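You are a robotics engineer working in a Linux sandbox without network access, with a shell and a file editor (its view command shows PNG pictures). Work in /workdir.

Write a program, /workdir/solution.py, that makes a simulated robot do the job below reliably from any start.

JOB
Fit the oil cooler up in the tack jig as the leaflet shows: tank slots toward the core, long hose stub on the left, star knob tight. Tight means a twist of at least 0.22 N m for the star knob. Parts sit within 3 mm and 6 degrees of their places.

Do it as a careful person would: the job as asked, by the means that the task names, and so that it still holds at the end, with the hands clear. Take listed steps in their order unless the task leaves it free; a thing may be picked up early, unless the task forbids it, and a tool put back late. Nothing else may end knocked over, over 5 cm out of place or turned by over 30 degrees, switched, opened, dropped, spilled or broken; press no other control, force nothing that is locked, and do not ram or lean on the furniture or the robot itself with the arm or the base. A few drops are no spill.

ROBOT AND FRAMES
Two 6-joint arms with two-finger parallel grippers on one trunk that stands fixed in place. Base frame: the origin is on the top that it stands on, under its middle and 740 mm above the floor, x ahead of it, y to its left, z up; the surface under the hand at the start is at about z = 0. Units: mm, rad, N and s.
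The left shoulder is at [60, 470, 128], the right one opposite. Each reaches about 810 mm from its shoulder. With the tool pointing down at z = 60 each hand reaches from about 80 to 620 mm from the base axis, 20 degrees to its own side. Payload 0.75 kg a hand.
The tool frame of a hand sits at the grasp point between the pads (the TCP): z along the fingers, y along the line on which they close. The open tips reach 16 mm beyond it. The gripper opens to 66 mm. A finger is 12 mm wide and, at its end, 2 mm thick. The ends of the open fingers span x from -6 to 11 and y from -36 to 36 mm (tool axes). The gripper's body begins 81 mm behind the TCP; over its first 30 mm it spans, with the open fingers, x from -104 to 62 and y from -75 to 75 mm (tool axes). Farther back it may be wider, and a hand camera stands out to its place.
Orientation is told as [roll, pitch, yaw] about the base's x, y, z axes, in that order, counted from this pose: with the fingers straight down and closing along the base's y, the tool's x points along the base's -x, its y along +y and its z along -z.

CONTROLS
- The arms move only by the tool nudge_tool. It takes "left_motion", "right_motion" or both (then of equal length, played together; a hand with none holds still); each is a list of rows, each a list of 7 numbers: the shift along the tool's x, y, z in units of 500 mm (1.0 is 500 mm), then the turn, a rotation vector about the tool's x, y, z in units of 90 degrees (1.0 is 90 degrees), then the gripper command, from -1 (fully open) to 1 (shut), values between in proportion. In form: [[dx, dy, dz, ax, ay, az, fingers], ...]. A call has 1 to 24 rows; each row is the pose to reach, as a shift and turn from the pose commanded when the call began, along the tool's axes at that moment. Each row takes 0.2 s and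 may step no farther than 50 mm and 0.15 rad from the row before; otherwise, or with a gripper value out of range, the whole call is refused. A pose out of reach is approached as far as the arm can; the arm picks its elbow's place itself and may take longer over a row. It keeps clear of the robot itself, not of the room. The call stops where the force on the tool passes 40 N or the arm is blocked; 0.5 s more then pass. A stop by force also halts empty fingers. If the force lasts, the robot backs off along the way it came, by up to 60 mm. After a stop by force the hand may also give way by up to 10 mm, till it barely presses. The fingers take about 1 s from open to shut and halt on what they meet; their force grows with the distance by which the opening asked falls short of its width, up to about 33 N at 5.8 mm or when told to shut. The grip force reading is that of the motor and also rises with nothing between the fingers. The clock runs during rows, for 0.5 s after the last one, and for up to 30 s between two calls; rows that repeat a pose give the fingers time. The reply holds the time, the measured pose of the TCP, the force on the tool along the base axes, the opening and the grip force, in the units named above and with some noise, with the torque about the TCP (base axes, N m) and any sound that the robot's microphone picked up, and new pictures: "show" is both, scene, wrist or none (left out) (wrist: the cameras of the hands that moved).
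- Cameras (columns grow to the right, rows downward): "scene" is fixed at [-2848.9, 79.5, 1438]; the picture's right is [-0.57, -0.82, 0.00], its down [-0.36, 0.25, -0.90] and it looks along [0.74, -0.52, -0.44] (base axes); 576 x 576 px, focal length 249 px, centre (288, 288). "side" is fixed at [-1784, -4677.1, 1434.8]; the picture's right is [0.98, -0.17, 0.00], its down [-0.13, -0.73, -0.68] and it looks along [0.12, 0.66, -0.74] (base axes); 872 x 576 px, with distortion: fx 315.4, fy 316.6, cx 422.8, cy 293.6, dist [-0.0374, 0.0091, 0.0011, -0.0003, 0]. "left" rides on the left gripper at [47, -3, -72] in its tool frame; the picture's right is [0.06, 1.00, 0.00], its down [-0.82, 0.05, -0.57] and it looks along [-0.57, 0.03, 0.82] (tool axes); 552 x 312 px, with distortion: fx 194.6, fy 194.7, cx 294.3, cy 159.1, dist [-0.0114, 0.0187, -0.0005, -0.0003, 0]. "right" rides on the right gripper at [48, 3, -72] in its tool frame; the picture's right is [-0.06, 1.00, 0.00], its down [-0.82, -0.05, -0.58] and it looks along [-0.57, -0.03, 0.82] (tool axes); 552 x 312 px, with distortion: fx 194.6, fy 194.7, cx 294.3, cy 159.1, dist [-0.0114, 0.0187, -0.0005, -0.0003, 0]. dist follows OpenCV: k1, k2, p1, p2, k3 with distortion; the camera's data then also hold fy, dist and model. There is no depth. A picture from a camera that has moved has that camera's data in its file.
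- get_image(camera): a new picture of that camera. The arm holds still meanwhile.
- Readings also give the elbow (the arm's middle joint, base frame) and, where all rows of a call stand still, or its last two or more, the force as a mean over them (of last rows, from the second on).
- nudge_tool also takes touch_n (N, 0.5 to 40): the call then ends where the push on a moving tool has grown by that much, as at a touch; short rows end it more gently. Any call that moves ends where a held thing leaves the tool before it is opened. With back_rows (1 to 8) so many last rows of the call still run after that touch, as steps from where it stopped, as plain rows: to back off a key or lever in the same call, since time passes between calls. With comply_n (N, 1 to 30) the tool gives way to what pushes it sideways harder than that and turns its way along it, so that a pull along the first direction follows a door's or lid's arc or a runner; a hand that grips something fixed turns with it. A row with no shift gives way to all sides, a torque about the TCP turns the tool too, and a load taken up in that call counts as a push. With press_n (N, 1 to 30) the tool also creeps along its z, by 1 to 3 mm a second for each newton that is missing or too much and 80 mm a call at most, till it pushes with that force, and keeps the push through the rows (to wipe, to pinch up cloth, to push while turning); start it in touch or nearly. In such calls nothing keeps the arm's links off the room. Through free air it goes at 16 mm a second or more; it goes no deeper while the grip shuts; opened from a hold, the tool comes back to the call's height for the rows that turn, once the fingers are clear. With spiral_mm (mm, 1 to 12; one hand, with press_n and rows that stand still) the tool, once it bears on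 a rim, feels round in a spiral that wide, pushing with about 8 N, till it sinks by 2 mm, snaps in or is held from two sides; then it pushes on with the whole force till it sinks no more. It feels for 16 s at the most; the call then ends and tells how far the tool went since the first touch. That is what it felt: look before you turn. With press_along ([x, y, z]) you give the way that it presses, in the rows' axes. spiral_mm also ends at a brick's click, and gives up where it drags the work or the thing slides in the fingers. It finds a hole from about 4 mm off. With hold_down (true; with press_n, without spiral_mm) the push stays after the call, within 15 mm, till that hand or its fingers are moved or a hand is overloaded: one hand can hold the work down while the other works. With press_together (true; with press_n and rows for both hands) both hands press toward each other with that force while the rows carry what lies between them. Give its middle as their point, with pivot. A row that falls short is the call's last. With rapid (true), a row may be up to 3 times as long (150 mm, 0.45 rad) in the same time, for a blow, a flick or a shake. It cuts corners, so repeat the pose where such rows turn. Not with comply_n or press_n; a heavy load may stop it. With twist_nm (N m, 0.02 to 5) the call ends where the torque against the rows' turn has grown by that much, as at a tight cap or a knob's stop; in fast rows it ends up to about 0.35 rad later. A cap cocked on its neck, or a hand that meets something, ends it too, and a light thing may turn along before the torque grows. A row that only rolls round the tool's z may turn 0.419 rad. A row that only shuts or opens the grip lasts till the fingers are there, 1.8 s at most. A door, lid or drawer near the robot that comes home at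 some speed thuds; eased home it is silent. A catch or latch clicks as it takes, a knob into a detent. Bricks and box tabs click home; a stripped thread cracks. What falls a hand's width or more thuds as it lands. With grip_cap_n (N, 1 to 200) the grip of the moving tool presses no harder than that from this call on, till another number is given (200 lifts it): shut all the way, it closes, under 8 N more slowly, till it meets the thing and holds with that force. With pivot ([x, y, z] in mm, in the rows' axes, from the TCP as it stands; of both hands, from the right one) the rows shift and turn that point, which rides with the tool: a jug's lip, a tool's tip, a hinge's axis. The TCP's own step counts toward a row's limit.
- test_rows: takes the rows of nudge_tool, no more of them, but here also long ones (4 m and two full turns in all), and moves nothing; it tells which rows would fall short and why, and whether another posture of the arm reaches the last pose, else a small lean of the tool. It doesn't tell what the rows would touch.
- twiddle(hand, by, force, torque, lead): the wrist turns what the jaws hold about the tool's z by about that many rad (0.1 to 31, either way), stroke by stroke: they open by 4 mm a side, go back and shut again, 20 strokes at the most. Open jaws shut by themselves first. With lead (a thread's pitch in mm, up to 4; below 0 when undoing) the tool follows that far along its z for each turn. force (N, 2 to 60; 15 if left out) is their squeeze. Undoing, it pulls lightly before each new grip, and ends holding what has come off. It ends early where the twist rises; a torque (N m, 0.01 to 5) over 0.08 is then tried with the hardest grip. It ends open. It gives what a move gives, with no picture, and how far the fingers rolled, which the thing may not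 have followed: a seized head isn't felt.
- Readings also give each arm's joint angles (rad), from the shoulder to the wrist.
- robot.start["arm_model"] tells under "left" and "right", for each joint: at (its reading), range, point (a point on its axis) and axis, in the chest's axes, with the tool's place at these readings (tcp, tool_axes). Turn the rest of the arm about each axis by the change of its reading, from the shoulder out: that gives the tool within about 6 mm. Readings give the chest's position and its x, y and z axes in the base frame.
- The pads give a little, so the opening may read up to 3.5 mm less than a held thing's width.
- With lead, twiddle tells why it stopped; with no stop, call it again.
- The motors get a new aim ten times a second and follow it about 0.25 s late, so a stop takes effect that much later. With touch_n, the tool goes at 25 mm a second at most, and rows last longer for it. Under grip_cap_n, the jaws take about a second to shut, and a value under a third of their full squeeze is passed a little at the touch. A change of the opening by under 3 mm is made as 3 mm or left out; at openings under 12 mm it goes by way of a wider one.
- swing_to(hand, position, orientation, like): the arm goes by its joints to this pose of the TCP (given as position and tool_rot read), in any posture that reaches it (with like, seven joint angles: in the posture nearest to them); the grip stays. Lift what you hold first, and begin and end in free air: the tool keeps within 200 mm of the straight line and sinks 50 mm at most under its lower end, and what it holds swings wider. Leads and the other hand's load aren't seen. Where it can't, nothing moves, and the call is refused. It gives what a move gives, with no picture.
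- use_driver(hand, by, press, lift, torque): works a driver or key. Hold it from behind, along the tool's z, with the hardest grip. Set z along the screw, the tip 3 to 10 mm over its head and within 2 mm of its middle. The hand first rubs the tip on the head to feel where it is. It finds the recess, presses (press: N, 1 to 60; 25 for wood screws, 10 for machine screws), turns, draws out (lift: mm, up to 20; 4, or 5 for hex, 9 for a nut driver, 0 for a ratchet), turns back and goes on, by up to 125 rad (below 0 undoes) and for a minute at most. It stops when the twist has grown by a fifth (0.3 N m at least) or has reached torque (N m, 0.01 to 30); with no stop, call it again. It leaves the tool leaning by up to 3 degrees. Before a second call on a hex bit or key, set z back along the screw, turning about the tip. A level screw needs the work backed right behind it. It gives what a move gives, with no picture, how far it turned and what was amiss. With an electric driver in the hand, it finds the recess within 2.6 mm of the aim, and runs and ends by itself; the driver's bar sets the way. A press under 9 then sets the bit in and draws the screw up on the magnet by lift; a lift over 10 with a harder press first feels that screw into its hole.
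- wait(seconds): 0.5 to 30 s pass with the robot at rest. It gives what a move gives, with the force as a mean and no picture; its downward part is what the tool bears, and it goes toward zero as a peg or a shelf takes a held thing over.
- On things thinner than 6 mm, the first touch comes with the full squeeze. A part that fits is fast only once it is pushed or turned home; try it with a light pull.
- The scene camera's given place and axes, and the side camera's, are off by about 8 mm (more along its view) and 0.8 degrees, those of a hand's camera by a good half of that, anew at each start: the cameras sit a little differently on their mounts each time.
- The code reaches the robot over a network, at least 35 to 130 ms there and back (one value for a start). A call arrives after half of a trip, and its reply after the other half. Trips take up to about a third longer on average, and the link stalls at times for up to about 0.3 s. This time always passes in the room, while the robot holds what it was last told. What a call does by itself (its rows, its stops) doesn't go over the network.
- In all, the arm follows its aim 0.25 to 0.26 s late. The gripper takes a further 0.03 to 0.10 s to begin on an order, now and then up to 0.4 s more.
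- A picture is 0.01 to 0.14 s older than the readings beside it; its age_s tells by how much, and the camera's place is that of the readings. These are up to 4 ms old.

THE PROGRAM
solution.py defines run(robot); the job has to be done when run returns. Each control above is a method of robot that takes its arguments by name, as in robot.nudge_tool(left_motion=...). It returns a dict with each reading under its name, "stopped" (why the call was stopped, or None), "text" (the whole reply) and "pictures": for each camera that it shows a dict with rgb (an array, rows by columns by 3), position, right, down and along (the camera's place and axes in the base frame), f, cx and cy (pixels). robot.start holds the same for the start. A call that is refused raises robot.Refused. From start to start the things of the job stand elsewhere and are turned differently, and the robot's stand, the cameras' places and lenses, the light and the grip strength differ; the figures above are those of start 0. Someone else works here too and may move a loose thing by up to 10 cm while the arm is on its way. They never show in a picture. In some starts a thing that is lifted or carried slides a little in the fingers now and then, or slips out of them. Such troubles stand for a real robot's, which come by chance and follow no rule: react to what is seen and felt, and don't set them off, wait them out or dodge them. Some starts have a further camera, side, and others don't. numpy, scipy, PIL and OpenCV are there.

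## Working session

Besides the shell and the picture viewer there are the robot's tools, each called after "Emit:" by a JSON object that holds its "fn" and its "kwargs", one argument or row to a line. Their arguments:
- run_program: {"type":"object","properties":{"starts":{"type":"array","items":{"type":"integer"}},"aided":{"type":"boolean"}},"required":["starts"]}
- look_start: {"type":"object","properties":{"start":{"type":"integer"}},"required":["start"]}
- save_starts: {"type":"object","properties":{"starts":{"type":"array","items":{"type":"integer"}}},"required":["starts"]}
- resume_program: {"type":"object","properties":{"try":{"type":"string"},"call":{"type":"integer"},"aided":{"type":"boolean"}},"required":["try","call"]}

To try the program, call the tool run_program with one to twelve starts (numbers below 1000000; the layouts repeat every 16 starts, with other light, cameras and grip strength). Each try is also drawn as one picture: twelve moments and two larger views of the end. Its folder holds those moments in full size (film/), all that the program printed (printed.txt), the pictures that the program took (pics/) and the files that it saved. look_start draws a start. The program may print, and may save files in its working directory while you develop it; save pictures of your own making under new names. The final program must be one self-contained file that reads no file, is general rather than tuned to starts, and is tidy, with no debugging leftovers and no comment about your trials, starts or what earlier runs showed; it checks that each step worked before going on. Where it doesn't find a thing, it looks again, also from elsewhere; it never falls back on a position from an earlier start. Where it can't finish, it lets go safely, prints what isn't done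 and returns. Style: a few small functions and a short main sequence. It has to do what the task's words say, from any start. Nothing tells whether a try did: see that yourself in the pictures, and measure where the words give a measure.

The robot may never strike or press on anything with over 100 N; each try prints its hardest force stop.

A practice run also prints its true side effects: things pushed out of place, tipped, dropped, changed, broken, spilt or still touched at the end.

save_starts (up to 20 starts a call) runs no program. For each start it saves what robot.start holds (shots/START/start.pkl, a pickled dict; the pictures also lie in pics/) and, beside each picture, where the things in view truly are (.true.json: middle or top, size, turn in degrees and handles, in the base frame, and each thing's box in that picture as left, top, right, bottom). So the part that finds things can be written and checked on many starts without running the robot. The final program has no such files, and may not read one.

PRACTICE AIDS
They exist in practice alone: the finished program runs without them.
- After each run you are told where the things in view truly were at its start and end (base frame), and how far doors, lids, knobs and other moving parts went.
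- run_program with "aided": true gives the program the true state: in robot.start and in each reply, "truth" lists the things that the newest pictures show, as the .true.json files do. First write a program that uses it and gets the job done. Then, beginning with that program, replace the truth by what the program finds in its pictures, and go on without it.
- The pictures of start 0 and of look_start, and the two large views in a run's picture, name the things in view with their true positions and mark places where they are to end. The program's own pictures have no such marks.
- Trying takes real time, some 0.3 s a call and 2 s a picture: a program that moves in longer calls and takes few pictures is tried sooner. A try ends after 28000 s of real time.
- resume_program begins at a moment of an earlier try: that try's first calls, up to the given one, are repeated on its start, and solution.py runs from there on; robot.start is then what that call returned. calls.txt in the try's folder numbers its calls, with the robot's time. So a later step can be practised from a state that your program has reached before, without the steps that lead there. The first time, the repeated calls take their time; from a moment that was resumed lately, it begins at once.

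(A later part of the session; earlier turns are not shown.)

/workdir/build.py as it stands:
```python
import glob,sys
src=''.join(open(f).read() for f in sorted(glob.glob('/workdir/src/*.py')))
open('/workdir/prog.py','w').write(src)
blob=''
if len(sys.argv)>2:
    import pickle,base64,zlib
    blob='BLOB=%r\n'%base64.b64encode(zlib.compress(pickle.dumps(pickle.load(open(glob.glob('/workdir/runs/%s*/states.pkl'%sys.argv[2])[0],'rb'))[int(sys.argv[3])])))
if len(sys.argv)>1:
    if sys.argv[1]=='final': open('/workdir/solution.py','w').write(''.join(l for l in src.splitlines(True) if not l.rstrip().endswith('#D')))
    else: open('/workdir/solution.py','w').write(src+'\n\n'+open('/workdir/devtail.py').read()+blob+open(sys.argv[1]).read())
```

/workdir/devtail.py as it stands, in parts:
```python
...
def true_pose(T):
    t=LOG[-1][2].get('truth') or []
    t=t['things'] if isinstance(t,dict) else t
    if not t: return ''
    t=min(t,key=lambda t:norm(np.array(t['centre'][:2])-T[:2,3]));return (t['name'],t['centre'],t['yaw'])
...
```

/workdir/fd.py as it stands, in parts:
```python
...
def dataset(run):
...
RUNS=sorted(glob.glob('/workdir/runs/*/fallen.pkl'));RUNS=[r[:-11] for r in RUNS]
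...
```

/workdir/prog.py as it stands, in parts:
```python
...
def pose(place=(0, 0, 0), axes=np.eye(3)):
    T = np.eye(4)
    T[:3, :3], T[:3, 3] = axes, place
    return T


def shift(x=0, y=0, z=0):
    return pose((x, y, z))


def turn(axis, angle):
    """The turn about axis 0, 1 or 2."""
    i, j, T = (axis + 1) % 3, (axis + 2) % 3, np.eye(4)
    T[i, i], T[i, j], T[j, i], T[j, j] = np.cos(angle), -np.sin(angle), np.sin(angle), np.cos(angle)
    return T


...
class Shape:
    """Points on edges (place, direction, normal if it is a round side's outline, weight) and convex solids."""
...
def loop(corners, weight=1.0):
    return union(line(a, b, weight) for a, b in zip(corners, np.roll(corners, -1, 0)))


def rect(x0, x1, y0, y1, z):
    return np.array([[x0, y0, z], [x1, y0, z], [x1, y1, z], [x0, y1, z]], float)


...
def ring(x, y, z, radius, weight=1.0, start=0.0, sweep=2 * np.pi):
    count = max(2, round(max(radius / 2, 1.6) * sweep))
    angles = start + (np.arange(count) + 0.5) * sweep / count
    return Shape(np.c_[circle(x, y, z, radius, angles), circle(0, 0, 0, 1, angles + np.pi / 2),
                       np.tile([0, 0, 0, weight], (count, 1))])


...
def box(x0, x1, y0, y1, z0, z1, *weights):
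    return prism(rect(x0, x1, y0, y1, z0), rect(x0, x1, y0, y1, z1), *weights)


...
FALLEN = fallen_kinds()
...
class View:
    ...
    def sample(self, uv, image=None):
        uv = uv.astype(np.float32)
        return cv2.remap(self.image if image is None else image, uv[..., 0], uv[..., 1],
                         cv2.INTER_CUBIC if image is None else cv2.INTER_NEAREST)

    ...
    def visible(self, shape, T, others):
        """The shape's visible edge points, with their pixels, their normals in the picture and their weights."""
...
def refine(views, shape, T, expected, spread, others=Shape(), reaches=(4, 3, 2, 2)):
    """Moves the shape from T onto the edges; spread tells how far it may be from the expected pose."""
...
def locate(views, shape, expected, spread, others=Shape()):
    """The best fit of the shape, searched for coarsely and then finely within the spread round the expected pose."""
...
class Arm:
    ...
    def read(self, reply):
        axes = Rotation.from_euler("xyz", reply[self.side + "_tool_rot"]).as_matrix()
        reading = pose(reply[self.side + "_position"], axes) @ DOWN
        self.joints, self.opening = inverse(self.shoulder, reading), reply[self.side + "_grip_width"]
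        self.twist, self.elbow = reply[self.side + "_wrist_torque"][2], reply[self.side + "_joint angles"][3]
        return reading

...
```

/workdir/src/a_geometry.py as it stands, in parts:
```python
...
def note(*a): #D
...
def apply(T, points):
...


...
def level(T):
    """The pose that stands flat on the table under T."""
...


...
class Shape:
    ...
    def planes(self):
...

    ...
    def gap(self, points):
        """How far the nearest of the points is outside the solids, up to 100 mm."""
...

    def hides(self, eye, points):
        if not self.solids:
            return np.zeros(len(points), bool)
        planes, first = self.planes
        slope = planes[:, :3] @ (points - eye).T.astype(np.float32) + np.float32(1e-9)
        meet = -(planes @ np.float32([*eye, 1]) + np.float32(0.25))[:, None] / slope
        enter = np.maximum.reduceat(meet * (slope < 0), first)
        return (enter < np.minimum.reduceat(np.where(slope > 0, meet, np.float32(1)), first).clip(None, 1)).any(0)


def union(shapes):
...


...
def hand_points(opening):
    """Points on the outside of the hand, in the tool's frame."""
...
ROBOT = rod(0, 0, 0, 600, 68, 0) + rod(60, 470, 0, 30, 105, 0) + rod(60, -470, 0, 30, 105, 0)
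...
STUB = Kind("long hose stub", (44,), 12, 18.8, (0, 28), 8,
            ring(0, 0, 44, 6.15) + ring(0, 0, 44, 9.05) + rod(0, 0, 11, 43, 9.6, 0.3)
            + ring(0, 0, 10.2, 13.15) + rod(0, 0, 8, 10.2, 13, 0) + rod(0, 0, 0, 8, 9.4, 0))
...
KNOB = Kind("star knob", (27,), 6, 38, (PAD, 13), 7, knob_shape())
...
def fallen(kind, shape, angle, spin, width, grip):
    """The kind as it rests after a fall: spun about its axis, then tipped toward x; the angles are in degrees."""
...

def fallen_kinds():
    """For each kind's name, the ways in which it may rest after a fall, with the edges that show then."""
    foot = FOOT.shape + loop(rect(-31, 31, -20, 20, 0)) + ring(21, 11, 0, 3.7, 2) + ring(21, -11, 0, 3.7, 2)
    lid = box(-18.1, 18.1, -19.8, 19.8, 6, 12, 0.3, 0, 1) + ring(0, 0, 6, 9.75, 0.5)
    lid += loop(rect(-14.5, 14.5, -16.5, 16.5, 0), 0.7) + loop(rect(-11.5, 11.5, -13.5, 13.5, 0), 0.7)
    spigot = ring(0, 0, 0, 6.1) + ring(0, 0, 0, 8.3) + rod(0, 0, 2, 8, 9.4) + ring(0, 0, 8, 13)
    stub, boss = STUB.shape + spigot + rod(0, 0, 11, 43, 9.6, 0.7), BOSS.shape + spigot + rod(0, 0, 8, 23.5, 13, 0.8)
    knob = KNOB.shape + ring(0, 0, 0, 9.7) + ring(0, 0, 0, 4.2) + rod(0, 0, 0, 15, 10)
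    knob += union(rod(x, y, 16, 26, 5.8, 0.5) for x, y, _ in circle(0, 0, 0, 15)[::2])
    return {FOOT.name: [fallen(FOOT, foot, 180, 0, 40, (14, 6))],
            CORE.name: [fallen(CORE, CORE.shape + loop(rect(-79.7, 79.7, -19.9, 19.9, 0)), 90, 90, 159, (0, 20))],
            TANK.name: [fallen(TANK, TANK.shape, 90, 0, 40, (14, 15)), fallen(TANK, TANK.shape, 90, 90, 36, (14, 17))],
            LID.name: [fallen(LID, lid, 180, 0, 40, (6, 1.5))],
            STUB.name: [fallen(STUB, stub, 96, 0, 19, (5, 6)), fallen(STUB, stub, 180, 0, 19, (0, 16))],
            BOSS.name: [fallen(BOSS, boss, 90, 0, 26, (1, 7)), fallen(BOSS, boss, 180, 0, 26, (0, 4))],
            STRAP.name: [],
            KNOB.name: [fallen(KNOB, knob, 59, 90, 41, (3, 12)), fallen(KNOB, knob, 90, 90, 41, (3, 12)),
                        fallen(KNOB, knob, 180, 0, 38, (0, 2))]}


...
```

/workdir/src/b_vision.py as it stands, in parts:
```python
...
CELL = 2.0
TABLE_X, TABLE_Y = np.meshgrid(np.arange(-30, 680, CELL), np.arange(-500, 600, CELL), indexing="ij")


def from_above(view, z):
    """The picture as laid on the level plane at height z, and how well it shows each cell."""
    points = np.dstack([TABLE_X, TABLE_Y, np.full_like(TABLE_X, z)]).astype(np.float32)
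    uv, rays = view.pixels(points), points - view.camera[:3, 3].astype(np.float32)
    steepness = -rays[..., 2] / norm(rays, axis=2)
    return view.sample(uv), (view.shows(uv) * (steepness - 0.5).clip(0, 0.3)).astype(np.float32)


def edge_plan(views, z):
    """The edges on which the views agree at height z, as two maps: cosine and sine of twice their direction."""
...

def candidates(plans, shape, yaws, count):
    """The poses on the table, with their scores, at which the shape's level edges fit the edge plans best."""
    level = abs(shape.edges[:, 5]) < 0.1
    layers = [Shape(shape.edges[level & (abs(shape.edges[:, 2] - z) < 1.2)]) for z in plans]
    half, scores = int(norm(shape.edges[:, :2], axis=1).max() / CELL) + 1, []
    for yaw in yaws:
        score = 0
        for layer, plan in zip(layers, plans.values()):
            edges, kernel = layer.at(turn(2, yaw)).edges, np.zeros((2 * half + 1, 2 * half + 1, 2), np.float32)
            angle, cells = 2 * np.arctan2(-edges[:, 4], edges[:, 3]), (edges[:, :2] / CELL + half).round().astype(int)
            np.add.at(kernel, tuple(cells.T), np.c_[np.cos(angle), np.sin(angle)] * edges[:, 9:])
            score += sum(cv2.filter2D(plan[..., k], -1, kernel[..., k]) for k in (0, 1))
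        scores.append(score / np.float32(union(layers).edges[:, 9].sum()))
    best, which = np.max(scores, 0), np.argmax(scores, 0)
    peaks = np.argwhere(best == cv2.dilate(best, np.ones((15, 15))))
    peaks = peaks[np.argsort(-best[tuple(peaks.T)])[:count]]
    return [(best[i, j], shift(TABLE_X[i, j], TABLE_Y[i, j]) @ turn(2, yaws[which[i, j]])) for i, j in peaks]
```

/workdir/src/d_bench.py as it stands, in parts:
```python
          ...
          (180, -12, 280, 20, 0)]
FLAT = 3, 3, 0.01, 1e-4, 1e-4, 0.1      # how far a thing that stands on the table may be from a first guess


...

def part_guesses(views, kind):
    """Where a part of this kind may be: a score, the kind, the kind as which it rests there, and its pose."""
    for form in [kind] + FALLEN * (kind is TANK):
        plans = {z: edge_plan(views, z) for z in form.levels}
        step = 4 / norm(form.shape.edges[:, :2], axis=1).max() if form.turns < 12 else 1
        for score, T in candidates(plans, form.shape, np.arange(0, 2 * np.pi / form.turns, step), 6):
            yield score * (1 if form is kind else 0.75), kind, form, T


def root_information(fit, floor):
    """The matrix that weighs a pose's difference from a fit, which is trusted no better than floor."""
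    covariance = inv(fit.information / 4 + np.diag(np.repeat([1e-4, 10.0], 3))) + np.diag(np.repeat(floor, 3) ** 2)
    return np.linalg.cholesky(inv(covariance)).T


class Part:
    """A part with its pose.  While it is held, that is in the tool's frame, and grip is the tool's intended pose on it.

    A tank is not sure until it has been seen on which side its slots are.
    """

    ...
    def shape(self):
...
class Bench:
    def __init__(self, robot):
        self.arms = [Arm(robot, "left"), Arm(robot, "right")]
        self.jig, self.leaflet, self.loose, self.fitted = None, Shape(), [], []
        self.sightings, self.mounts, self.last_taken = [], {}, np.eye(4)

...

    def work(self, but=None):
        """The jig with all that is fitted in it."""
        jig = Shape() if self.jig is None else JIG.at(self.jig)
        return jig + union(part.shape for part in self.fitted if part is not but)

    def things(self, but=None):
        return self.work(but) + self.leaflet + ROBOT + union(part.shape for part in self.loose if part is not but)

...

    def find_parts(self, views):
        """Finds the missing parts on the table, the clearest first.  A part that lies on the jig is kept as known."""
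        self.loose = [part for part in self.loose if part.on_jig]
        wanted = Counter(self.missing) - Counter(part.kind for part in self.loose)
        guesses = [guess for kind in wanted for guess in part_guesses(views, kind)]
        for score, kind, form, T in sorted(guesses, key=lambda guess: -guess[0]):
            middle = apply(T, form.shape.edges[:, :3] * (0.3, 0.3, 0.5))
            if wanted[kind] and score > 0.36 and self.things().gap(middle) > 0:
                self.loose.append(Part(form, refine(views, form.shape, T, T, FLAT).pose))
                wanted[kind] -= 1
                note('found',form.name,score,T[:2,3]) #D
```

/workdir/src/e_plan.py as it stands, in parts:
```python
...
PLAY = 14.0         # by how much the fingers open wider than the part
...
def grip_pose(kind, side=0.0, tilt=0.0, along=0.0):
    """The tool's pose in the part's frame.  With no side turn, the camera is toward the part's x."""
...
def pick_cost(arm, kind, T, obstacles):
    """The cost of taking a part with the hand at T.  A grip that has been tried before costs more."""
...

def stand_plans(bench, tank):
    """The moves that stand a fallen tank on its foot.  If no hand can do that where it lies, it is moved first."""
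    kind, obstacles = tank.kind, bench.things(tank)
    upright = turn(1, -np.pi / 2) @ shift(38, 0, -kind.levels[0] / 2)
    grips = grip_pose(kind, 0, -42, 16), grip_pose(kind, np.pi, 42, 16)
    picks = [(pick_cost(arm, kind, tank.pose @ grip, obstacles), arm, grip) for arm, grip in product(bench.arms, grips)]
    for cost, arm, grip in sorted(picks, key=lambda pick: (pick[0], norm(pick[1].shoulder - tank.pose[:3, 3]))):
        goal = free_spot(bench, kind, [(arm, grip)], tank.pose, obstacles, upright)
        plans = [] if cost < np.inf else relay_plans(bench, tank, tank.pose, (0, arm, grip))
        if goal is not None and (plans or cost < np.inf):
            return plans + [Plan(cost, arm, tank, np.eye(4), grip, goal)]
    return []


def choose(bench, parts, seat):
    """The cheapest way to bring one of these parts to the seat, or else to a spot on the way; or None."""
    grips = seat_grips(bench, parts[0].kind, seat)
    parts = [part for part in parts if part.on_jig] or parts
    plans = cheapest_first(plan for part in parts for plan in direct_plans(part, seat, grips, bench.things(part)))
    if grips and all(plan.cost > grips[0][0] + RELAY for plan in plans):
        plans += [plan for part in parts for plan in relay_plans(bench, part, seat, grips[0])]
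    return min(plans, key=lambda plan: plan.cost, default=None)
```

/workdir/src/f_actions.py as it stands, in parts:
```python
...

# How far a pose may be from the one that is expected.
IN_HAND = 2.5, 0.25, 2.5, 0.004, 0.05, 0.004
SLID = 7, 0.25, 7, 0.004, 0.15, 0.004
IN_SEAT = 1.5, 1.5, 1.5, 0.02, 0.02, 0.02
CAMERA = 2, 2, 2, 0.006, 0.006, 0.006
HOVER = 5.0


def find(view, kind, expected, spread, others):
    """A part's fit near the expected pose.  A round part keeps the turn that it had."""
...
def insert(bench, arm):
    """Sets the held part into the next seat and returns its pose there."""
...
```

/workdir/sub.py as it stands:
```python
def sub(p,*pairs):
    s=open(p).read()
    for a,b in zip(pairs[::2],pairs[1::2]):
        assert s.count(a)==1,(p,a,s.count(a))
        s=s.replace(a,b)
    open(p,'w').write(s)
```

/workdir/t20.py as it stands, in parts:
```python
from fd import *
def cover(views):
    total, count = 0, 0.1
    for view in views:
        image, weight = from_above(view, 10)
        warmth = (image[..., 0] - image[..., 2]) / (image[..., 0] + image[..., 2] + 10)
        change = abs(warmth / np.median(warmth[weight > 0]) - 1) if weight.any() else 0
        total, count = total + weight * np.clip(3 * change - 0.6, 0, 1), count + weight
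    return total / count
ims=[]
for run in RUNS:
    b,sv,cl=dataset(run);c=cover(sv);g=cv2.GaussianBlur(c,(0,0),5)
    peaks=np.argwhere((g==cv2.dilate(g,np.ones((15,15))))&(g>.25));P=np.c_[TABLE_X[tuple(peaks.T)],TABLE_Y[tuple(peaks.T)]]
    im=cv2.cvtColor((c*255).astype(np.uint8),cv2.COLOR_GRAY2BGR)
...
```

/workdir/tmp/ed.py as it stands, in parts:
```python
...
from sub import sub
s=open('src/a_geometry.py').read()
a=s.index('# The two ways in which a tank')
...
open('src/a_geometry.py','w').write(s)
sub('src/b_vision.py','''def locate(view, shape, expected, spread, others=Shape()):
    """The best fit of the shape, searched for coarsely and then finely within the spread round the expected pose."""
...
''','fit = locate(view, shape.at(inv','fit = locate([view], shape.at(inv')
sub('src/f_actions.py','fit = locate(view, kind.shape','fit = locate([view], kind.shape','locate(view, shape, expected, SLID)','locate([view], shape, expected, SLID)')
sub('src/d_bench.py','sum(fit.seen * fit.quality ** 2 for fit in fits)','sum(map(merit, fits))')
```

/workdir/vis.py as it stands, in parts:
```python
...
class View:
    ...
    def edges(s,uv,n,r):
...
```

View /workdir/tmp/m.png

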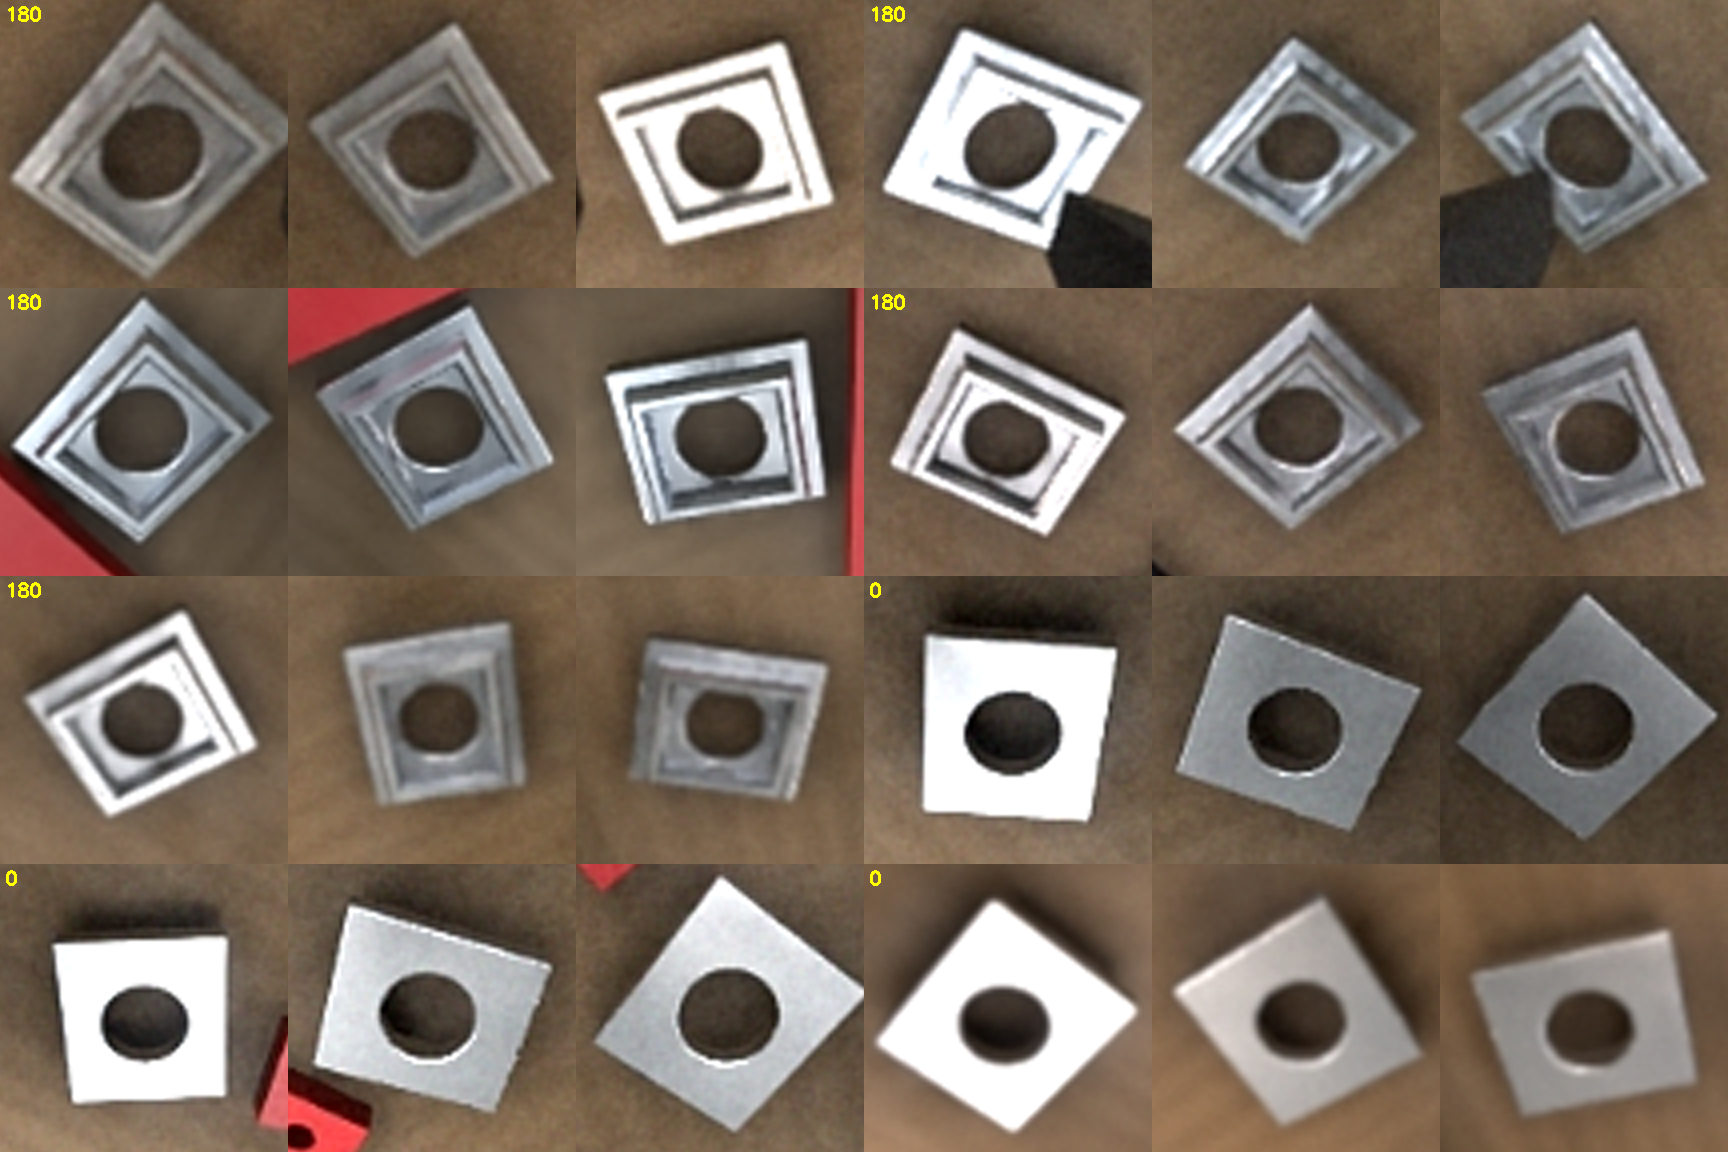

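```bash
cd /workdir && export OMP_NUM_THREADS=1 OPENBLAS_NUM_THREADS=1 && cat > t23.py <<'E'
from fd import *
form=FALLEN['lid'][0]
D=[]
for run in RUNS:
    b,sv,cl=dataset(run)
    for t,vs in cl:
        if t['name']=='tank lid' and t['tilt']>100:
            T=shift(*t['c'][:2])@turn(2,np.radians(t['yaw']))
            outer=box(-18.1,18.1,-19.8,19.8,0,6,1,0,.3)+ring(0,0,6,9.75)
            fit=max((locate(vs,outer,T@turn(2,a),(3,3,1.5,.02,.02,.1)) for a in (0,np.pi/2)),key=merit)
            fs=[refine([v],outer,fit.pose,fit.pose,(1.2,1.2,1.2,.01,.01,.01),reaches=(3,2,2)) for v in vs]
            print(fit.pose[:3,3],[round(f.quality,2) for f in fs]);D+=list(zip(vs,fs))
# edge strength of loops: far side (facing away), near side separately
for z in (6,8,9,10,11,12,13):
  for near in (0,1):
    row=[]
    for d in np.arange(1.5,9.1,.5):
        s=[]
        for v,f in D:
            sh=loop(rect(-18.1+d,18.1-d,-19.8+d,19.8-d,z));p,uv,n,w=v.visible(sh,f.pose,Shape())
            eye=(inv(f.pose)@v.camera)[:3,3];out=np.where(abs(p[:,0])>18.1-d-.01,np.sign(p[:,0])*(eye[0]-p[:,0]),np.sign(p[:,1])*(eye[1]-p[:,1]))
            k=(out>15) if near else (out<-15)
            if k.sum()<2: continue
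            g=norm(v.sample((uv+.5*n)[k][None])-v.sample((uv-.5*n)[k][None]),axis=2)[0];s+=list(g*g/(g*g+100))
        row.append(np.mean(s))
    print(z,near,np.array(row))
print(np.arange(1.5,9.1,.5))
E
python3 t23.py
```

```text
[502.73 -79.75   2.51] [np.float64(0.68), np.float64(0.67), np.float64(0.6)]
[480.41  29.95   1.36] [np.float64(0.69), np.float64(0.67), np.float64(0.72)]
[ 350.79 -171.92   -0.44] [np.float64(0.74), np.float64(0.7), np.float64(0.72)]
[290.04 261.97   0.9 ] [np.float64(0.65), np.float64(0.7), np.float64(0.61)]
[455.43 156.38   0.71] [np.float64(0.73), np.float64(0.53), np.float64(0.56)]
6 0 [0.72 0.75 0.79 0.8  0.77 0.81 0.79 0.78 0.72 0.67 0.73 0.8  0.82 0.69 0.57 0.6 ]
6 1 [0.59 0.49 0.62 0.79 0.85 0.82 0.78 0.83 0.83 0.86 0.88 0.9  0.77 0.84 0.84 0.77]
8 0 [0.87 0.85 0.75 0.79 0.79 0.79 0.84 0.81 0.81 0.79 0.76 0.67 0.77 0.84 0.79 0.63]
8 1 [0.5  0.62 0.81 0.82 0.8  0.78 0.81 0.83 0.9  0.84 0.88 0.84 0.86 0.84 0.79 0.75]
9 0 [0.95 0.85 0.85 0.78 0.76 0.81 0.81 0.86 0.83 0.79 0.81 0.78 0.67 0.78 0.82 0.76]
9 1 [0.53 0.72 0.82 0.8  0.84 0.82 0.78 0.9  0.91 0.82 0.78 0.87 0.86 0.83 0.75 0.68]
10 0 [0.93 0.92 0.88 0.85 0.84 0.74 0.78 0.86 0.87 0.82 0.78 0.82 0.77 0.71 0.78 0.8 ]
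10 1 [0.65 0.76 0.78 0.81 0.82 0.82 0.84 0.93 0.85 0.79 0.89 0.86 0.82 0.83 0.72 0.62]
11 0 [0.81 0.89 0.89 0.89 0.81 0.86 0.73 0.78 0.91 0.9  0.8  0.79 0.82 0.74 0.73 0.76]
11 1 [0.71 0.77 0.75 0.86 0.74 0.84 0.91 0.94 0.82 0.81 0.91 0.83 0.84 0.77 0.63 0.6 ]
12 0 [0.61 0.79 0.87 0.87 0.88 0.86 0.9  0.69 0.82 0.92 0.89 0.76 0.78 0.83 0.78 0.75]
12 1 [0.72 0.73 0.82 0.83 0.8  0.83 0.93 0.91 0.69 0.93 0.84 0.8  0.82 0.68 0.59 0.57]
13 0 [0.49 0.59 0.75 0.86 0.88 0.84 0.91 0.91 0.65 0.87 0.93 0.87 0.72 0.81 0.8  0.77]
13 1 [0.7  0.75 0.81 0.8  0.84 0.87 0.94 0.72 0.86 0.91 0.86 0.8  0.74 0.62 0.57 0.56]
[1.5 2.  2.5 3.  3.5 4.  4.5 5.  5.5 6.  6.5 7.  7.5 8.  8.5 9. ]
```

```bash
cd /workdir && export OMP_NUM_THREADS=1 OPENBLAS_NUM_THREADS=1 && python3 - <<'E'
from sub import sub
sub('src/a_geometry.py','''    lid += loop(rect(-14.5, 14.5, -16.5, 16.5, 0), 0.7) + loop(rect(-11.5, 11.5, -13.5, 13.5, 0), 0.7)
''','''    lid += union(loop(rect(-x, x, -x - 1.7, x + 1.7, 0), 2) for x in (12.1, 13.7))
''')
E
python3 build.py && python3 t21.py lid
```

```text
start13 lid 0 OK  4s 0: 187 (153) q0.74 | 180: 100 (89) q0.32 err [-0. -1. -2.] tilt 1
start13 lid 0 OK  3s 0: 213 (168) q0.80 | 180: 82 (79) q0.29 err [-1. -0. -1.] tilt 0
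_start4 lid 0 OK  3s 0: 134 (127) q0.62 | 180: 65 (57) q0.26 err [-0.  1.  1.] tilt 0
_start4 lid 0 OK  3s 0: 192 (127) q0.75 | 180: 56 (51) q0.24 err [-2. -2.  2.] tilt 1
start21 lid 0 OK  3s 0: 103 (92) q0.55 | 180: 53 (47) q0.23 err [-2.  2.  1.] tilt 1
start21 lid 180 OK  3s 0: 146 (134) q0.65 | 180: 373 (319) q0.62 err [ 1. -0.  2.] tilt 3
start24 lid 0 OK  3s 0: 176 (156) q0.71 | 180: 71 (66) q0.27 err [-1.  0.  1.] tilt 0
start24 lid 180 OK  3s 0: 160 (151) q0.71 | 180: 346 (286) q0.63 err [-0. -0.  1.] tilt 1
start44 lid 180 OK  3s 0: 182 (140) q0.73 | 180: 465 (357) q0.69 err [-2.  0.  0.] tilt 1
start44 lid 180 OK  3s 0: 149 (98) q0.66 | 180: 375 (213) q0.62 err [-1.  1.  1.] tilt 1
start46 lid 0 OK  3s 0: 119 (56) q0.59 | 180: 67 (50) q0.26 err [ 2.  0. -0.] tilt 2
start46 lid 180 OK  3s 0: 129 (97) q0.61 | 180: 261 (198) q0.52 err [-0.  1.  1.] tilt 1
```

```bash
cd /workdir && export OMP_NUM_THREADS=1 OPENBLAS_NUM_THREADS=1 && cat pv.py t19.py; python3 - <<'E'
import glob,numpy as np
from PIL import Image
out=[]
for r in sorted(glob.glob('runs/032*')+glob.glob('runs/029*')):
    w=[]
    for f in sorted(glob.glob(r+'/pics/*.png')):
        if 'left' in f or 'right' in f:
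            im=np.asarray(Image.open(f)).astype(float)[:200]
            w.append(np.median((im[...,0]-im[...,2])/(im[...,0]+im[...,2]+10)))
        if len(w)>=20: break
    print(r[-12:],np.round(w,2))
E
```

```text
# views and a calibrated bench from the pics folder of an unaided run
from dv import *
import os
class FakeArm(Arm):
    def __init__(s,side,p):
        s.side=side;s.sign=1 if side=='left' else -1;s.shoulder=np.array([60.,470*s.sign,128]);s.errors=np.zeros(6);s.load=None;s.tried=[];s.trim=-SAG;s.grip=66
        s.mount=s.given_mount=p
def pic(f):
    p=json.load(open(f[:-4]+'.json'));p['rgb']=cv2.imread(f)[...,::-1];return p
class Pics:
    def __init__(s,run):
        s.dir=glob.glob('/workdir/runs/%s*'%run)[0];s.files={int(os.path.basename(f)[:3]):f for f in glob.glob(s.dir+'/pics/*.png') if os.path.basename(f)[:3]!='000'}
        s.b=b=Bench.__new__(Bench);b.jig,b.leaflet,b.loose,b.fitted,b.sightings,b.mounts=None,Shape(),[],[],[],{}
        ref=Replay('033_start103');b.arms=[FakeArm(side,Arm(ref,side).given_mount) for side in('left','right')]
        s.nums=sorted(s.files);s.views=[s.view(n,66) for n in s.nums[:18]]
        b.get_bearings(s.views)
    def view(s,n,opening):
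        f=s.files[n];arm=s.b.arms['right' in os.path.basename(f)];p=pic(f)
        arm.joints=inverse(arm.shoulder,camera_pose(p)@inv(arm.given_mount));arm.opening=opening
        return View(arm,p)
from pv import *
P=Pics(sys.argv[1]);b=P.b;print(NOTES[-1][:300]);
for k in range(5): b.fitted.append(Part(STEPS[k][0],b.seat()))
seat=b.seat();ims=[]
for n in map(int,sys.argv[2:]):
    v=P.view(n,38.9);arm=v.arm
    cands=[]
    for tilt in (0,-12,12):
        grip=grip_pose(LID,0,tilt);shape=LID.shape.at(inv(grip));f=locate(v,shape,arm.tool,SLID);cands.append((f.quality,tilt,grip,shape,f))
    q,tilt,grip,shape,f=min(cands,key=lambda c:norm(offset(arm.tool,c[4].pose)[3:])) 
    g=locate(v,shape,f.pose,(3,3,3,.05,.08,.05));lid=g.pose@inv(grip)
    sc=sight(v,b.work(),CAMERA,LID.shape.at(lid));v.camera=sc.pose;tool=sc.pose@inv(arm.mount)
    t=find(v,TANK,b.fitted[3].pose,IN_SEAT,b.work(b.fitted[3])+LID.shape.at(tool@inv(arm.tool)@lid))
    print(n,tilt,'held q%.2f'%f.quality,dg(offset(arm.tool,f.pose)),'free q%.2f'%g.quality,dg(offset(arm.tool,g.pose)),'scene q%.2f'%sc.quality,dg(offset(arm.tool,tool)),'lid-seat',dg(offset(seat,tool@inv(arm.tool)@lid)),'tank q%.2f'%t.quality,dg(offset(b.fitted[3].pose,t.pose)))
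    ims.append(drawn(v,[(LID.shape,tool@inv(arm.tool)@lid),(b.work(),np.eye(4),LID.shape.at(tool@inv(arm.tool)@lid))],3,(214,374,40,240),False))
cv2.imwrite('tmp/m.png',np.hstack(ims[:3]))
/029_start48 [0.19 0.19 0.07 0.16 0.14 0.19 0.19 0.19 0.15 0.2  0.18 0.12 0.19 0.2
 0.21 0.21 0.2  0.19 0.19 0.19]
/029_start49 [0.23 0.18 0.12 0.22 0.22 0.23 0.23 0.24 0.22 0.23 0.21 0.11 0.18 0.2
 0.21 0.21 0.2  0.2  0.2  0.19]
/029_start50 [0.22 0.21 0.11 0.19 0.18 0.11 0.22 0.23 0.21 0.23 0.21 0.18 0.2  0.22
 0.22 0.22 0.21 0.21 0.2  0.2 ]
/029_start51 [0.15 0.25 0.09 0.14 0.16 0.16 0.15 0.14 0.13 0.15 0.14 0.23 0.24 0.24
 0.25 0.25 0.24 0.24 0.24 0.25]
/029_start52 [0.27 0.21 0.19 0.27 0.27 0.28 0.28 0.27 0.26 0.28 0.26 0.16 0.22 0.22
 0.23 0.23 0.22 0.22 0.22 0.21]
/029_start53 [0.22 0.2  0.17 0.21 0.21 0.22 0.23 0.23 0.19 0.23 0.21 0.11 0.18 0.19
 0.2  0.21 0.2  0.19 0.19 0.18]
/029_start54 [0.21 0.21 0.1  0.18 0.2  0.21 0.21 0.22 0.2  0.22 0.2  0.17 0.19 0.2
 0.21 0.22 0.21 0.21 0.2  0.2 ]
/029_start55 [0.28 0.24 0.17 0.26 0.28 0.28 0.28 0.28 0.26 0.28 0.24 0.23 0.24 0.26
 0.27 0.27 0.26 0.26 0.26 0.26]
/029_start56 [0.21 0.2  0.09 0.2  0.22 0.23 0.22 0.22 0.19 0.23 0.21 0.17 0.22 0.23
 0.24 0.25 0.24 0.24 0.24 0.23]
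/029_start57 [0.24 0.21 0.17 0.18 0.22 0.2  0.22 0.23 0.21 0.23 0.21 0.17 0.2  0.21
 0.21 0.21 0.21 0.2  0.2  0.16]
/029_start58 [0.18 0.17 0.11 0.16 0.18 0.14 0.16 0.17 0.17 0.18 0.17 0.08 0.17 0.17
 0.19 0.19 0.16 0.14 0.16 0.14]
/029_start59 [0.23 0.19 0.19 0.22 0.24 0.23 0.25 0.24 0.2  0.24 0.23 0.2  0.25 0.25
 0.26 0.26 0.25 0.25 0.25 0.25]
032_start100 [0.2  0.24 0.09 0.19 0.2  0.21 0.21 0.2  0.19 0.21 0.19 0.18 0.23 0.24
 0.25 0.25 0.24 0.23 0.24 0.23]
032_start101 [0.23 0.26 0.17 0.19 0.21 0.22 0.22 0.23 0.2  0.23 0.21 0.19 0.25 0.26
 0.27 0.27 0.26 0.25 0.26 0.25]
032_start102 [0.15 0.11 0.05 0.11 0.14 0.15 0.15 0.16 0.13 0.16 0.14 0.08 0.1  0.11
 0.15 0.16 0.14 0.13 0.14 0.13]
032_start103 [0.24 0.21 0.13 0.24 0.25 0.25 0.25 0.25 0.22 0.25 0.23 0.17 0.2  0.21
 0.21 0.21 0.2  0.2  0.2  0.2 ]
032_start104 [0.16 0.1  0.03 0.12 0.15 0.16 0.16 0.16 0.15 0.16 0.14 0.09 0.11 0.11
 0.14 0.15 0.13 0.12 0.13 0.13]
032_start105 [0.2  0.18 0.12 0.14 0.19 0.16 0.19 0.19 0.18 0.19 0.18 0.17 0.17 0.18
 0.19 0.19 0.18 0.17 0.16 0.16]
032_start106 [0.22 0.19 0.14 0.19 0.2  0.2  0.2  0.22 0.21 0.22 0.2  0.12 0.2  0.2
 0.21 0.21 0.19 0.18 0.19 0.18]
032_start107 [0.26 0.22 0.17 0.24 0.25 0.25 0.26 0.26 0.25 0.26 0.25 0.21 0.24 0.26
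 0.27 0.26 0.25 0.24 0.25 0.24]
032_start108 [0.2  0.2  0.13 0.18 0.19 0.19 0.19 0.19 0.18 0.2  0.19 0.11 0.21 0.2
 0.21 0.22 0.2  0.19 0.2  0.2 ]
032_start109 [0.18 0.19 0.04 0.14 0.16 0.17 0.17 0.19 0.17 0.18 0.16 0.06 0.17 0.19
 0.21 0.2  0.19 0.17 0.19 0.17]
032_start110 [0.24 0.22 0.16 0.16 0.23 0.24 0.24 0.23 0.21 0.24 0.22 0.2  0.18 0.21
 0.23 0.24 0.22 0.22 0.22 0.22]
032_start111 [0.22 0.26 0.14 0.21 0.23 0.23 0.23 0.22 0.21 0.23 0.22 0.21 0.25 0.25
 0.25 0.27 0.25 0.25 0.25 0.25]
```

```bash
cd /workdir && export OMP_NUM_THREADS=1 OPENBLAS_NUM_THREADS=1 && python3 - <<'E'
from sub import sub
sub('src/a_geometry.py',
'''    def hides(self, eye, points):
''','''    def covers(self, points, margin):
        """Which of the points are inside the solids or within the margin of them."""
        return np.any([(planes[:, :3] @ points.T + planes[:, 3:]).max(0) < margin for planes in self.solids], 0)

    def hides(self, eye, points):
''',
'fallen(STUB, stub, 180, 0, 19, (0, 16))','fallen(STUB, stub, 180, 0, 19, (-2, 7))',
'fallen(KNOB, knob, 180, 0, 38, (0, 2))','fallen(KNOB, knob, 180, 90, 41, (-2, 2))')
sub('src/b_vision.py',
'''TABLE_X, TABLE_Y = np.meshgrid(np.arange(-30, 680, CELL), np.arange(-500, 600, CELL), indexing="ij")
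''','''TABLE = np.stack(np.mgrid[-30:680:CELL, -500:600:CELL, 0:1], -1)[:, :, 0]
''',
'''    points = np.dstack([TABLE_X, TABLE_Y, np.full_like(TABLE_X, z)]).astype(np.float32)
''','''    points = (TABLE + (0, 0, z)).astype(np.float32)
''',
'''shift(TABLE_X[i, j], TABLE_Y[i, j]) @''','''shift(*TABLE[i, j]) @''',
'''def candidates(plans''','''def cover(views):
    """For each cell, how far the views agree that it is of another colour than the table."""
    total, count = 0, 0.1
    for view in views:
        image, weight = from_above(view, 10)
        warmth = (image[..., 0] - image[..., 2]) / (image[..., 0] + image[..., 2] + 10)
        usual = np.median(warmth[weight > 0])
        total, count = total + weight * (3 * abs(warmth - usual) / max(usual, 0.1) - 0.6).clip(0, 1), count + weight
    return total / count


def candidates(plans''')
s=open('src/d_bench.py').read()
a=s.index('def part_guesses');b=s.index('def root_information')
s=s[:a]+'''def part_guesses(views, kind):
    """Where a part of this kind may stand upright: a score, the kind and a pose."""
    plans = {z: edge_plan(views, z) for z in kind.levels}
    step = 4 / norm(kind.shape.edges[:, :2], axis=1).max() if kind.turns < 12 else 1
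    found = candidates(plans, kind.shape, np.arange(0, 2 * np.pi / kind.turns, step), 6)
    return [(score, kind, T) for score, T in found if score > 0.36]


def close_guesses(views, kind, place, others):
    """How a part of this kind may rest at the place that the views show: a score, the kind as it rests, and a pose."""
    for form in [kind] + FALLEN[kind.name]:
        yaws = np.radians(np.arange(0, 360 // form.turns, 45))
        T = max((locate(views, form.shape, place @ turn(2, yaw), ANYHOW, others) for yaw in yaws), key=merit).pose
        fits = [refine([view], form.shape, T, T, CAMERA, others, (3, 2, 2)) for view in views]
        note('   close',form.name,round(np.degrees(form.tipped)),round(sum(map(merit,fits))),np.array([f.quality for f in fits]),T[:3,3],'lean %.0f'%np.degrees(np.arccos(T[2,2]))) #D
        if np.mean([fit.quality for fit in fits]) > 0.2:
            yield sum(map(merit, fits)), form, level(T) if T[2, 2] > 0.993 else T


'''+s[b:]
a=s.index('    def find_parts')
s=s[:a]+'''    def unfound(self, *doubtful):
        """The kinds of which more parts are missing than are known to lie about."""
        known = Counter(part.kind.name for part in self.loose if part not in doubtful)
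        return [kind for kind, count in Counter(self.missing).items() if count > known[kind.name]]

    def adopt(self, guesses):
        """Takes the best of the guesses for the parts that are not found yet, one for each place."""
        for score, kind, T in sorted(guesses, key=lambda guess: -guess[0]):
            middle = apply(T, kind.shape.edges[:, :3] * (0.3, 0.3, 0.5))
            if any(kind.name == other.name for other in self.unfound()) and self.things().gap(middle) > 0:
                self.loose.append(Part(kind, T))
                note('found',kind.name,round(np.degrees(kind.tipped)),score,T[:2,3],true_pose(T)) #D

    def find_parts(self, views):
        """Finds the missing parts that stand on the table.  A part that lies on the jig is kept as known."""
        self.loose = [part for part in self.loose if part.on_jig]
        self.adopt([guess for kind in self.unfound() for guess in part_guesses(views, kind)])
        for part in self.loose:
            if not part.on_jig:
                part.pose = refine(views, part.kind.shape, part.pose, part.pose, FLAT).pose

    def strays(self, views, known):
        """The places on the table where something lies that is not among the known things and was not there at first."""
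        covered = cover(views)
        cells = covered > 0.4
        covered[cells] *= ~known.covers(TABLE[cells] + (0, 0, 8), 6)
        if self.bare is None:
            self.bare = covered < 0.4
        _, _, sizes, middles = cv2.connectedComponentsWithStats(np.uint8(self.bare & (covered > 0.7)))
        return [shift(*TABLE[round(i), round(j)]) for (j, i), size in zip(middles[1:], sizes[1:, -1]) if size > 40]
'''
open('src/d_bench.py','w').write(s)
sub('src/d_bench.py',
'''FLAT = 3, 3, 0.01, 1e-4, 1e-4, 0.1      # how far a thing that stands on the table may be from a first guess
''','''
# How far a pose may be from the one that is expected.
FLAT = 3, 3, 0.01, 1e-4, 1e-4, 0.1
ANYHOW = 5, 5, 1.5, 0.06, 0.06, 0.25
IN_HAND = 2.5, 0.25, 2.5, 0.004, 0.05, 0.004
SLID = 7, 0.25, 7, 0.004, 0.15, 0.004
IN_SEAT = 1.5, 1.5, 1.5, 0.02, 0.02, 0.02
CAMERA = 2, 2, 2, 0.006, 0.006, 0.006
''',
'''self.sightings, self.mounts, self.last_taken = [], {}, np.eye(4)''','''self.sightings, self.mounts, self.bare, self.last_taken = [], {}, None, np.eye(4)''',
'''    def work(self, but=None):''','''    def work(self, *but):''',
'''self.fitted if part is not but)''','''self.fitted if part not in but)''',
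'''    def things(self, but=None):
        return self.work(but) + self.leaflet + ROBOT + union(part.shape for part in self.loose if part is not but)''',
'''    def things(self, *but):
        return self.work(*but) + self.leaflet + ROBOT + union(part.shape for part in self.loose if part not in but)''')
s=open('src/e_plan.py').read()
a=s.index('def stand_plans');b=s.index('def choose')
s=s[:a]+'''def right_plans(bench, part):
    """The moves that turn a fallen part toward upright, as far as a hand can.  If need be, it is moved first."""
    kind, obstacles = part.kind, bench.things(part)
    grips = [turn(2, 2 * np.pi * k / kind.turns) @ grip_pose(kind, *choice) for k in range(kind.turns)
             for tilt in (35, 44, 52) for choice in ((0, -tilt), (np.pi, tilt))]
    picks = [(pick_cost(arm, kind, part.pose @ grip, obstacles), arm, grip) for arm, grip in product(bench.arms, grips)]
    return []


'''+s[b:]
open('src/e_plan.py','w').write(s)
sub('src/f_actions.py','''# How far a pose may be from the one that is expected.
IN_HAND = 2.5, 0.25, 2.5, 0.004, 0.05, 0.004
SLID = 7, 0.25, 7, 0.004, 0.15, 0.004
IN_SEAT = 1.5, 1.5, 1.5, 0.02, 0.02, 0.02
CAMERA = 2, 2, 2, 0.006, 0.006, 0.006
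''','')
E
python3 build.py; python3 - <<'E'
import sys;sys.path.insert(0,'/workdir')
from dv import *
print(TABLE.shape,TABLE[1,2],TABLE.dtype)
# clearance of the hand above the table at pick and at set-down
for name,forms in FALLEN.items():
  for kind in forms:
    if kind.width>60: continue
    pts=hand_points(kind.width+PLAY+3)
    row=[]
    for side,sg in ((0,-1),(np.pi,1)):
      for t in (35,44,48,52):
        g=grip_pose(kind,side,sg*t);z0=apply(g,pts)[:,2].min();zs=[]
        for a in ([kind.tipped] if kind.tipped<2 else np.radians([104,112,120])):
            R=turn(1,-a);R=shift(z=-apply(R,kind.shape.edges[:,:3])[:,2].min())@R
            zs.append(round(apply(R@g,pts)[:,2].min()))
        row.append('%s%d:%d%s'%('dn' if side==0 else 'up',t,round(z0),zs))
    print(name,round(np.degrees(kind.tipped)),' '.join(row), apply(grip_pose(kind,0,-44),np.array([[47,0,-72.]])).round())
E
```

```text
(355, 550, 3) [ -28. -496.    0.] float64
foot plate 180 dn35:5[-16, -36, -55] dn44:5[6, -15, -36] dn48:5[16, -5, -27] dn52:5[26, 5, -17] up35:5[19, 5, -9] up44:4[33, 19, 4] up48:1[40, 25, 11] up52:-9[41, 32, 17] [[106.  -0.  41.]]
tank 90 dn35:14[25] dn44:14[47] dn48:14[48] dn52:14[48] up35:14[47] up44:13[48] up48:10[48] up52:0[49] [[106.  -0.  50.]]
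tank 90 dn35:16[25] dn44:16[47] dn48:16[48] dn52:16[48] up35:16[47] up44:15[48] up48:12[48] up52:2[49] [[106.  -0.  52.]]
lid 180 dn35:1[-38, -58, -76] dn44:1[-16, -37, -57] dn48:1[-6, -27, -48] dn52:1[5, -17, -38] up35:0[-3, -17, -30] up44:0[12, -2, -16] up48:-4[18, 4, -10] up52:-14[19, 11, -4] [[98. -0. 37.]]
long hose stub 96 dn35:5[-15] dn44:5[8] dn48:5[19] dn52:5[23] up35:5[14] up44:4[23] up48:1[23] up52:-9[23] [[97. -0. 41.]]
long hose stub 180 dn35:6[-45, -61, -75] dn44:6[-23, -40, -56] dn48:6[-12, -30, -47] dn52:6[-2, -20, -37] up35:6[-10, -20, -29] up44:5[5, -5, -16] up48:2[11, 1, -9] up52:-8[12, 8, -3] [[90. -0. 42.]]
short boss 90 dn35:6[-14] dn44:6[8] dn48:6[9] dn52:6[9] up35:6[8] up44:5[9] up48:2[9] up52:-8[10] [[93. -0. 42.]]
short boss 180 dn35:3[-47, -65, -82] dn44:3[-25, -44, -63] dn48:3[-15, -34, -54] dn52:3[-4, -24, -44] up35:3[-12, -24, -36] up44:2[3, -10, -22] up48:-1[9, -4, -16] up52:-11[10, 3, -10] [[92. -0. 39.]]
star knob 59 dn35:11[13] dn44:11[14] dn48:11[15] dn52:11[15] up35:11[13] up44:10[14] up48:7[15] up52:-3[15] [[95. -0. 47.]]
star knob 90 dn35:11[-10] dn44:11[12] dn48:11[12] dn52:11[12] up35:11[12] up44:10[13] up48:7[13] up52:-3[13] [[95. -0. 47.]]
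star knob 180 dn35:1[-44, -62, -79] dn44:1[-21, -41, -60] dn48:1[-11, -31, -51] dn52:1[-1, -21, -42] up35:1[-9, -21, -33] up44:0[6, -7, -20] up48:-3[13, -1, -14] up52:-13[14, 6, -7] [[90. -0. 37.]]
```

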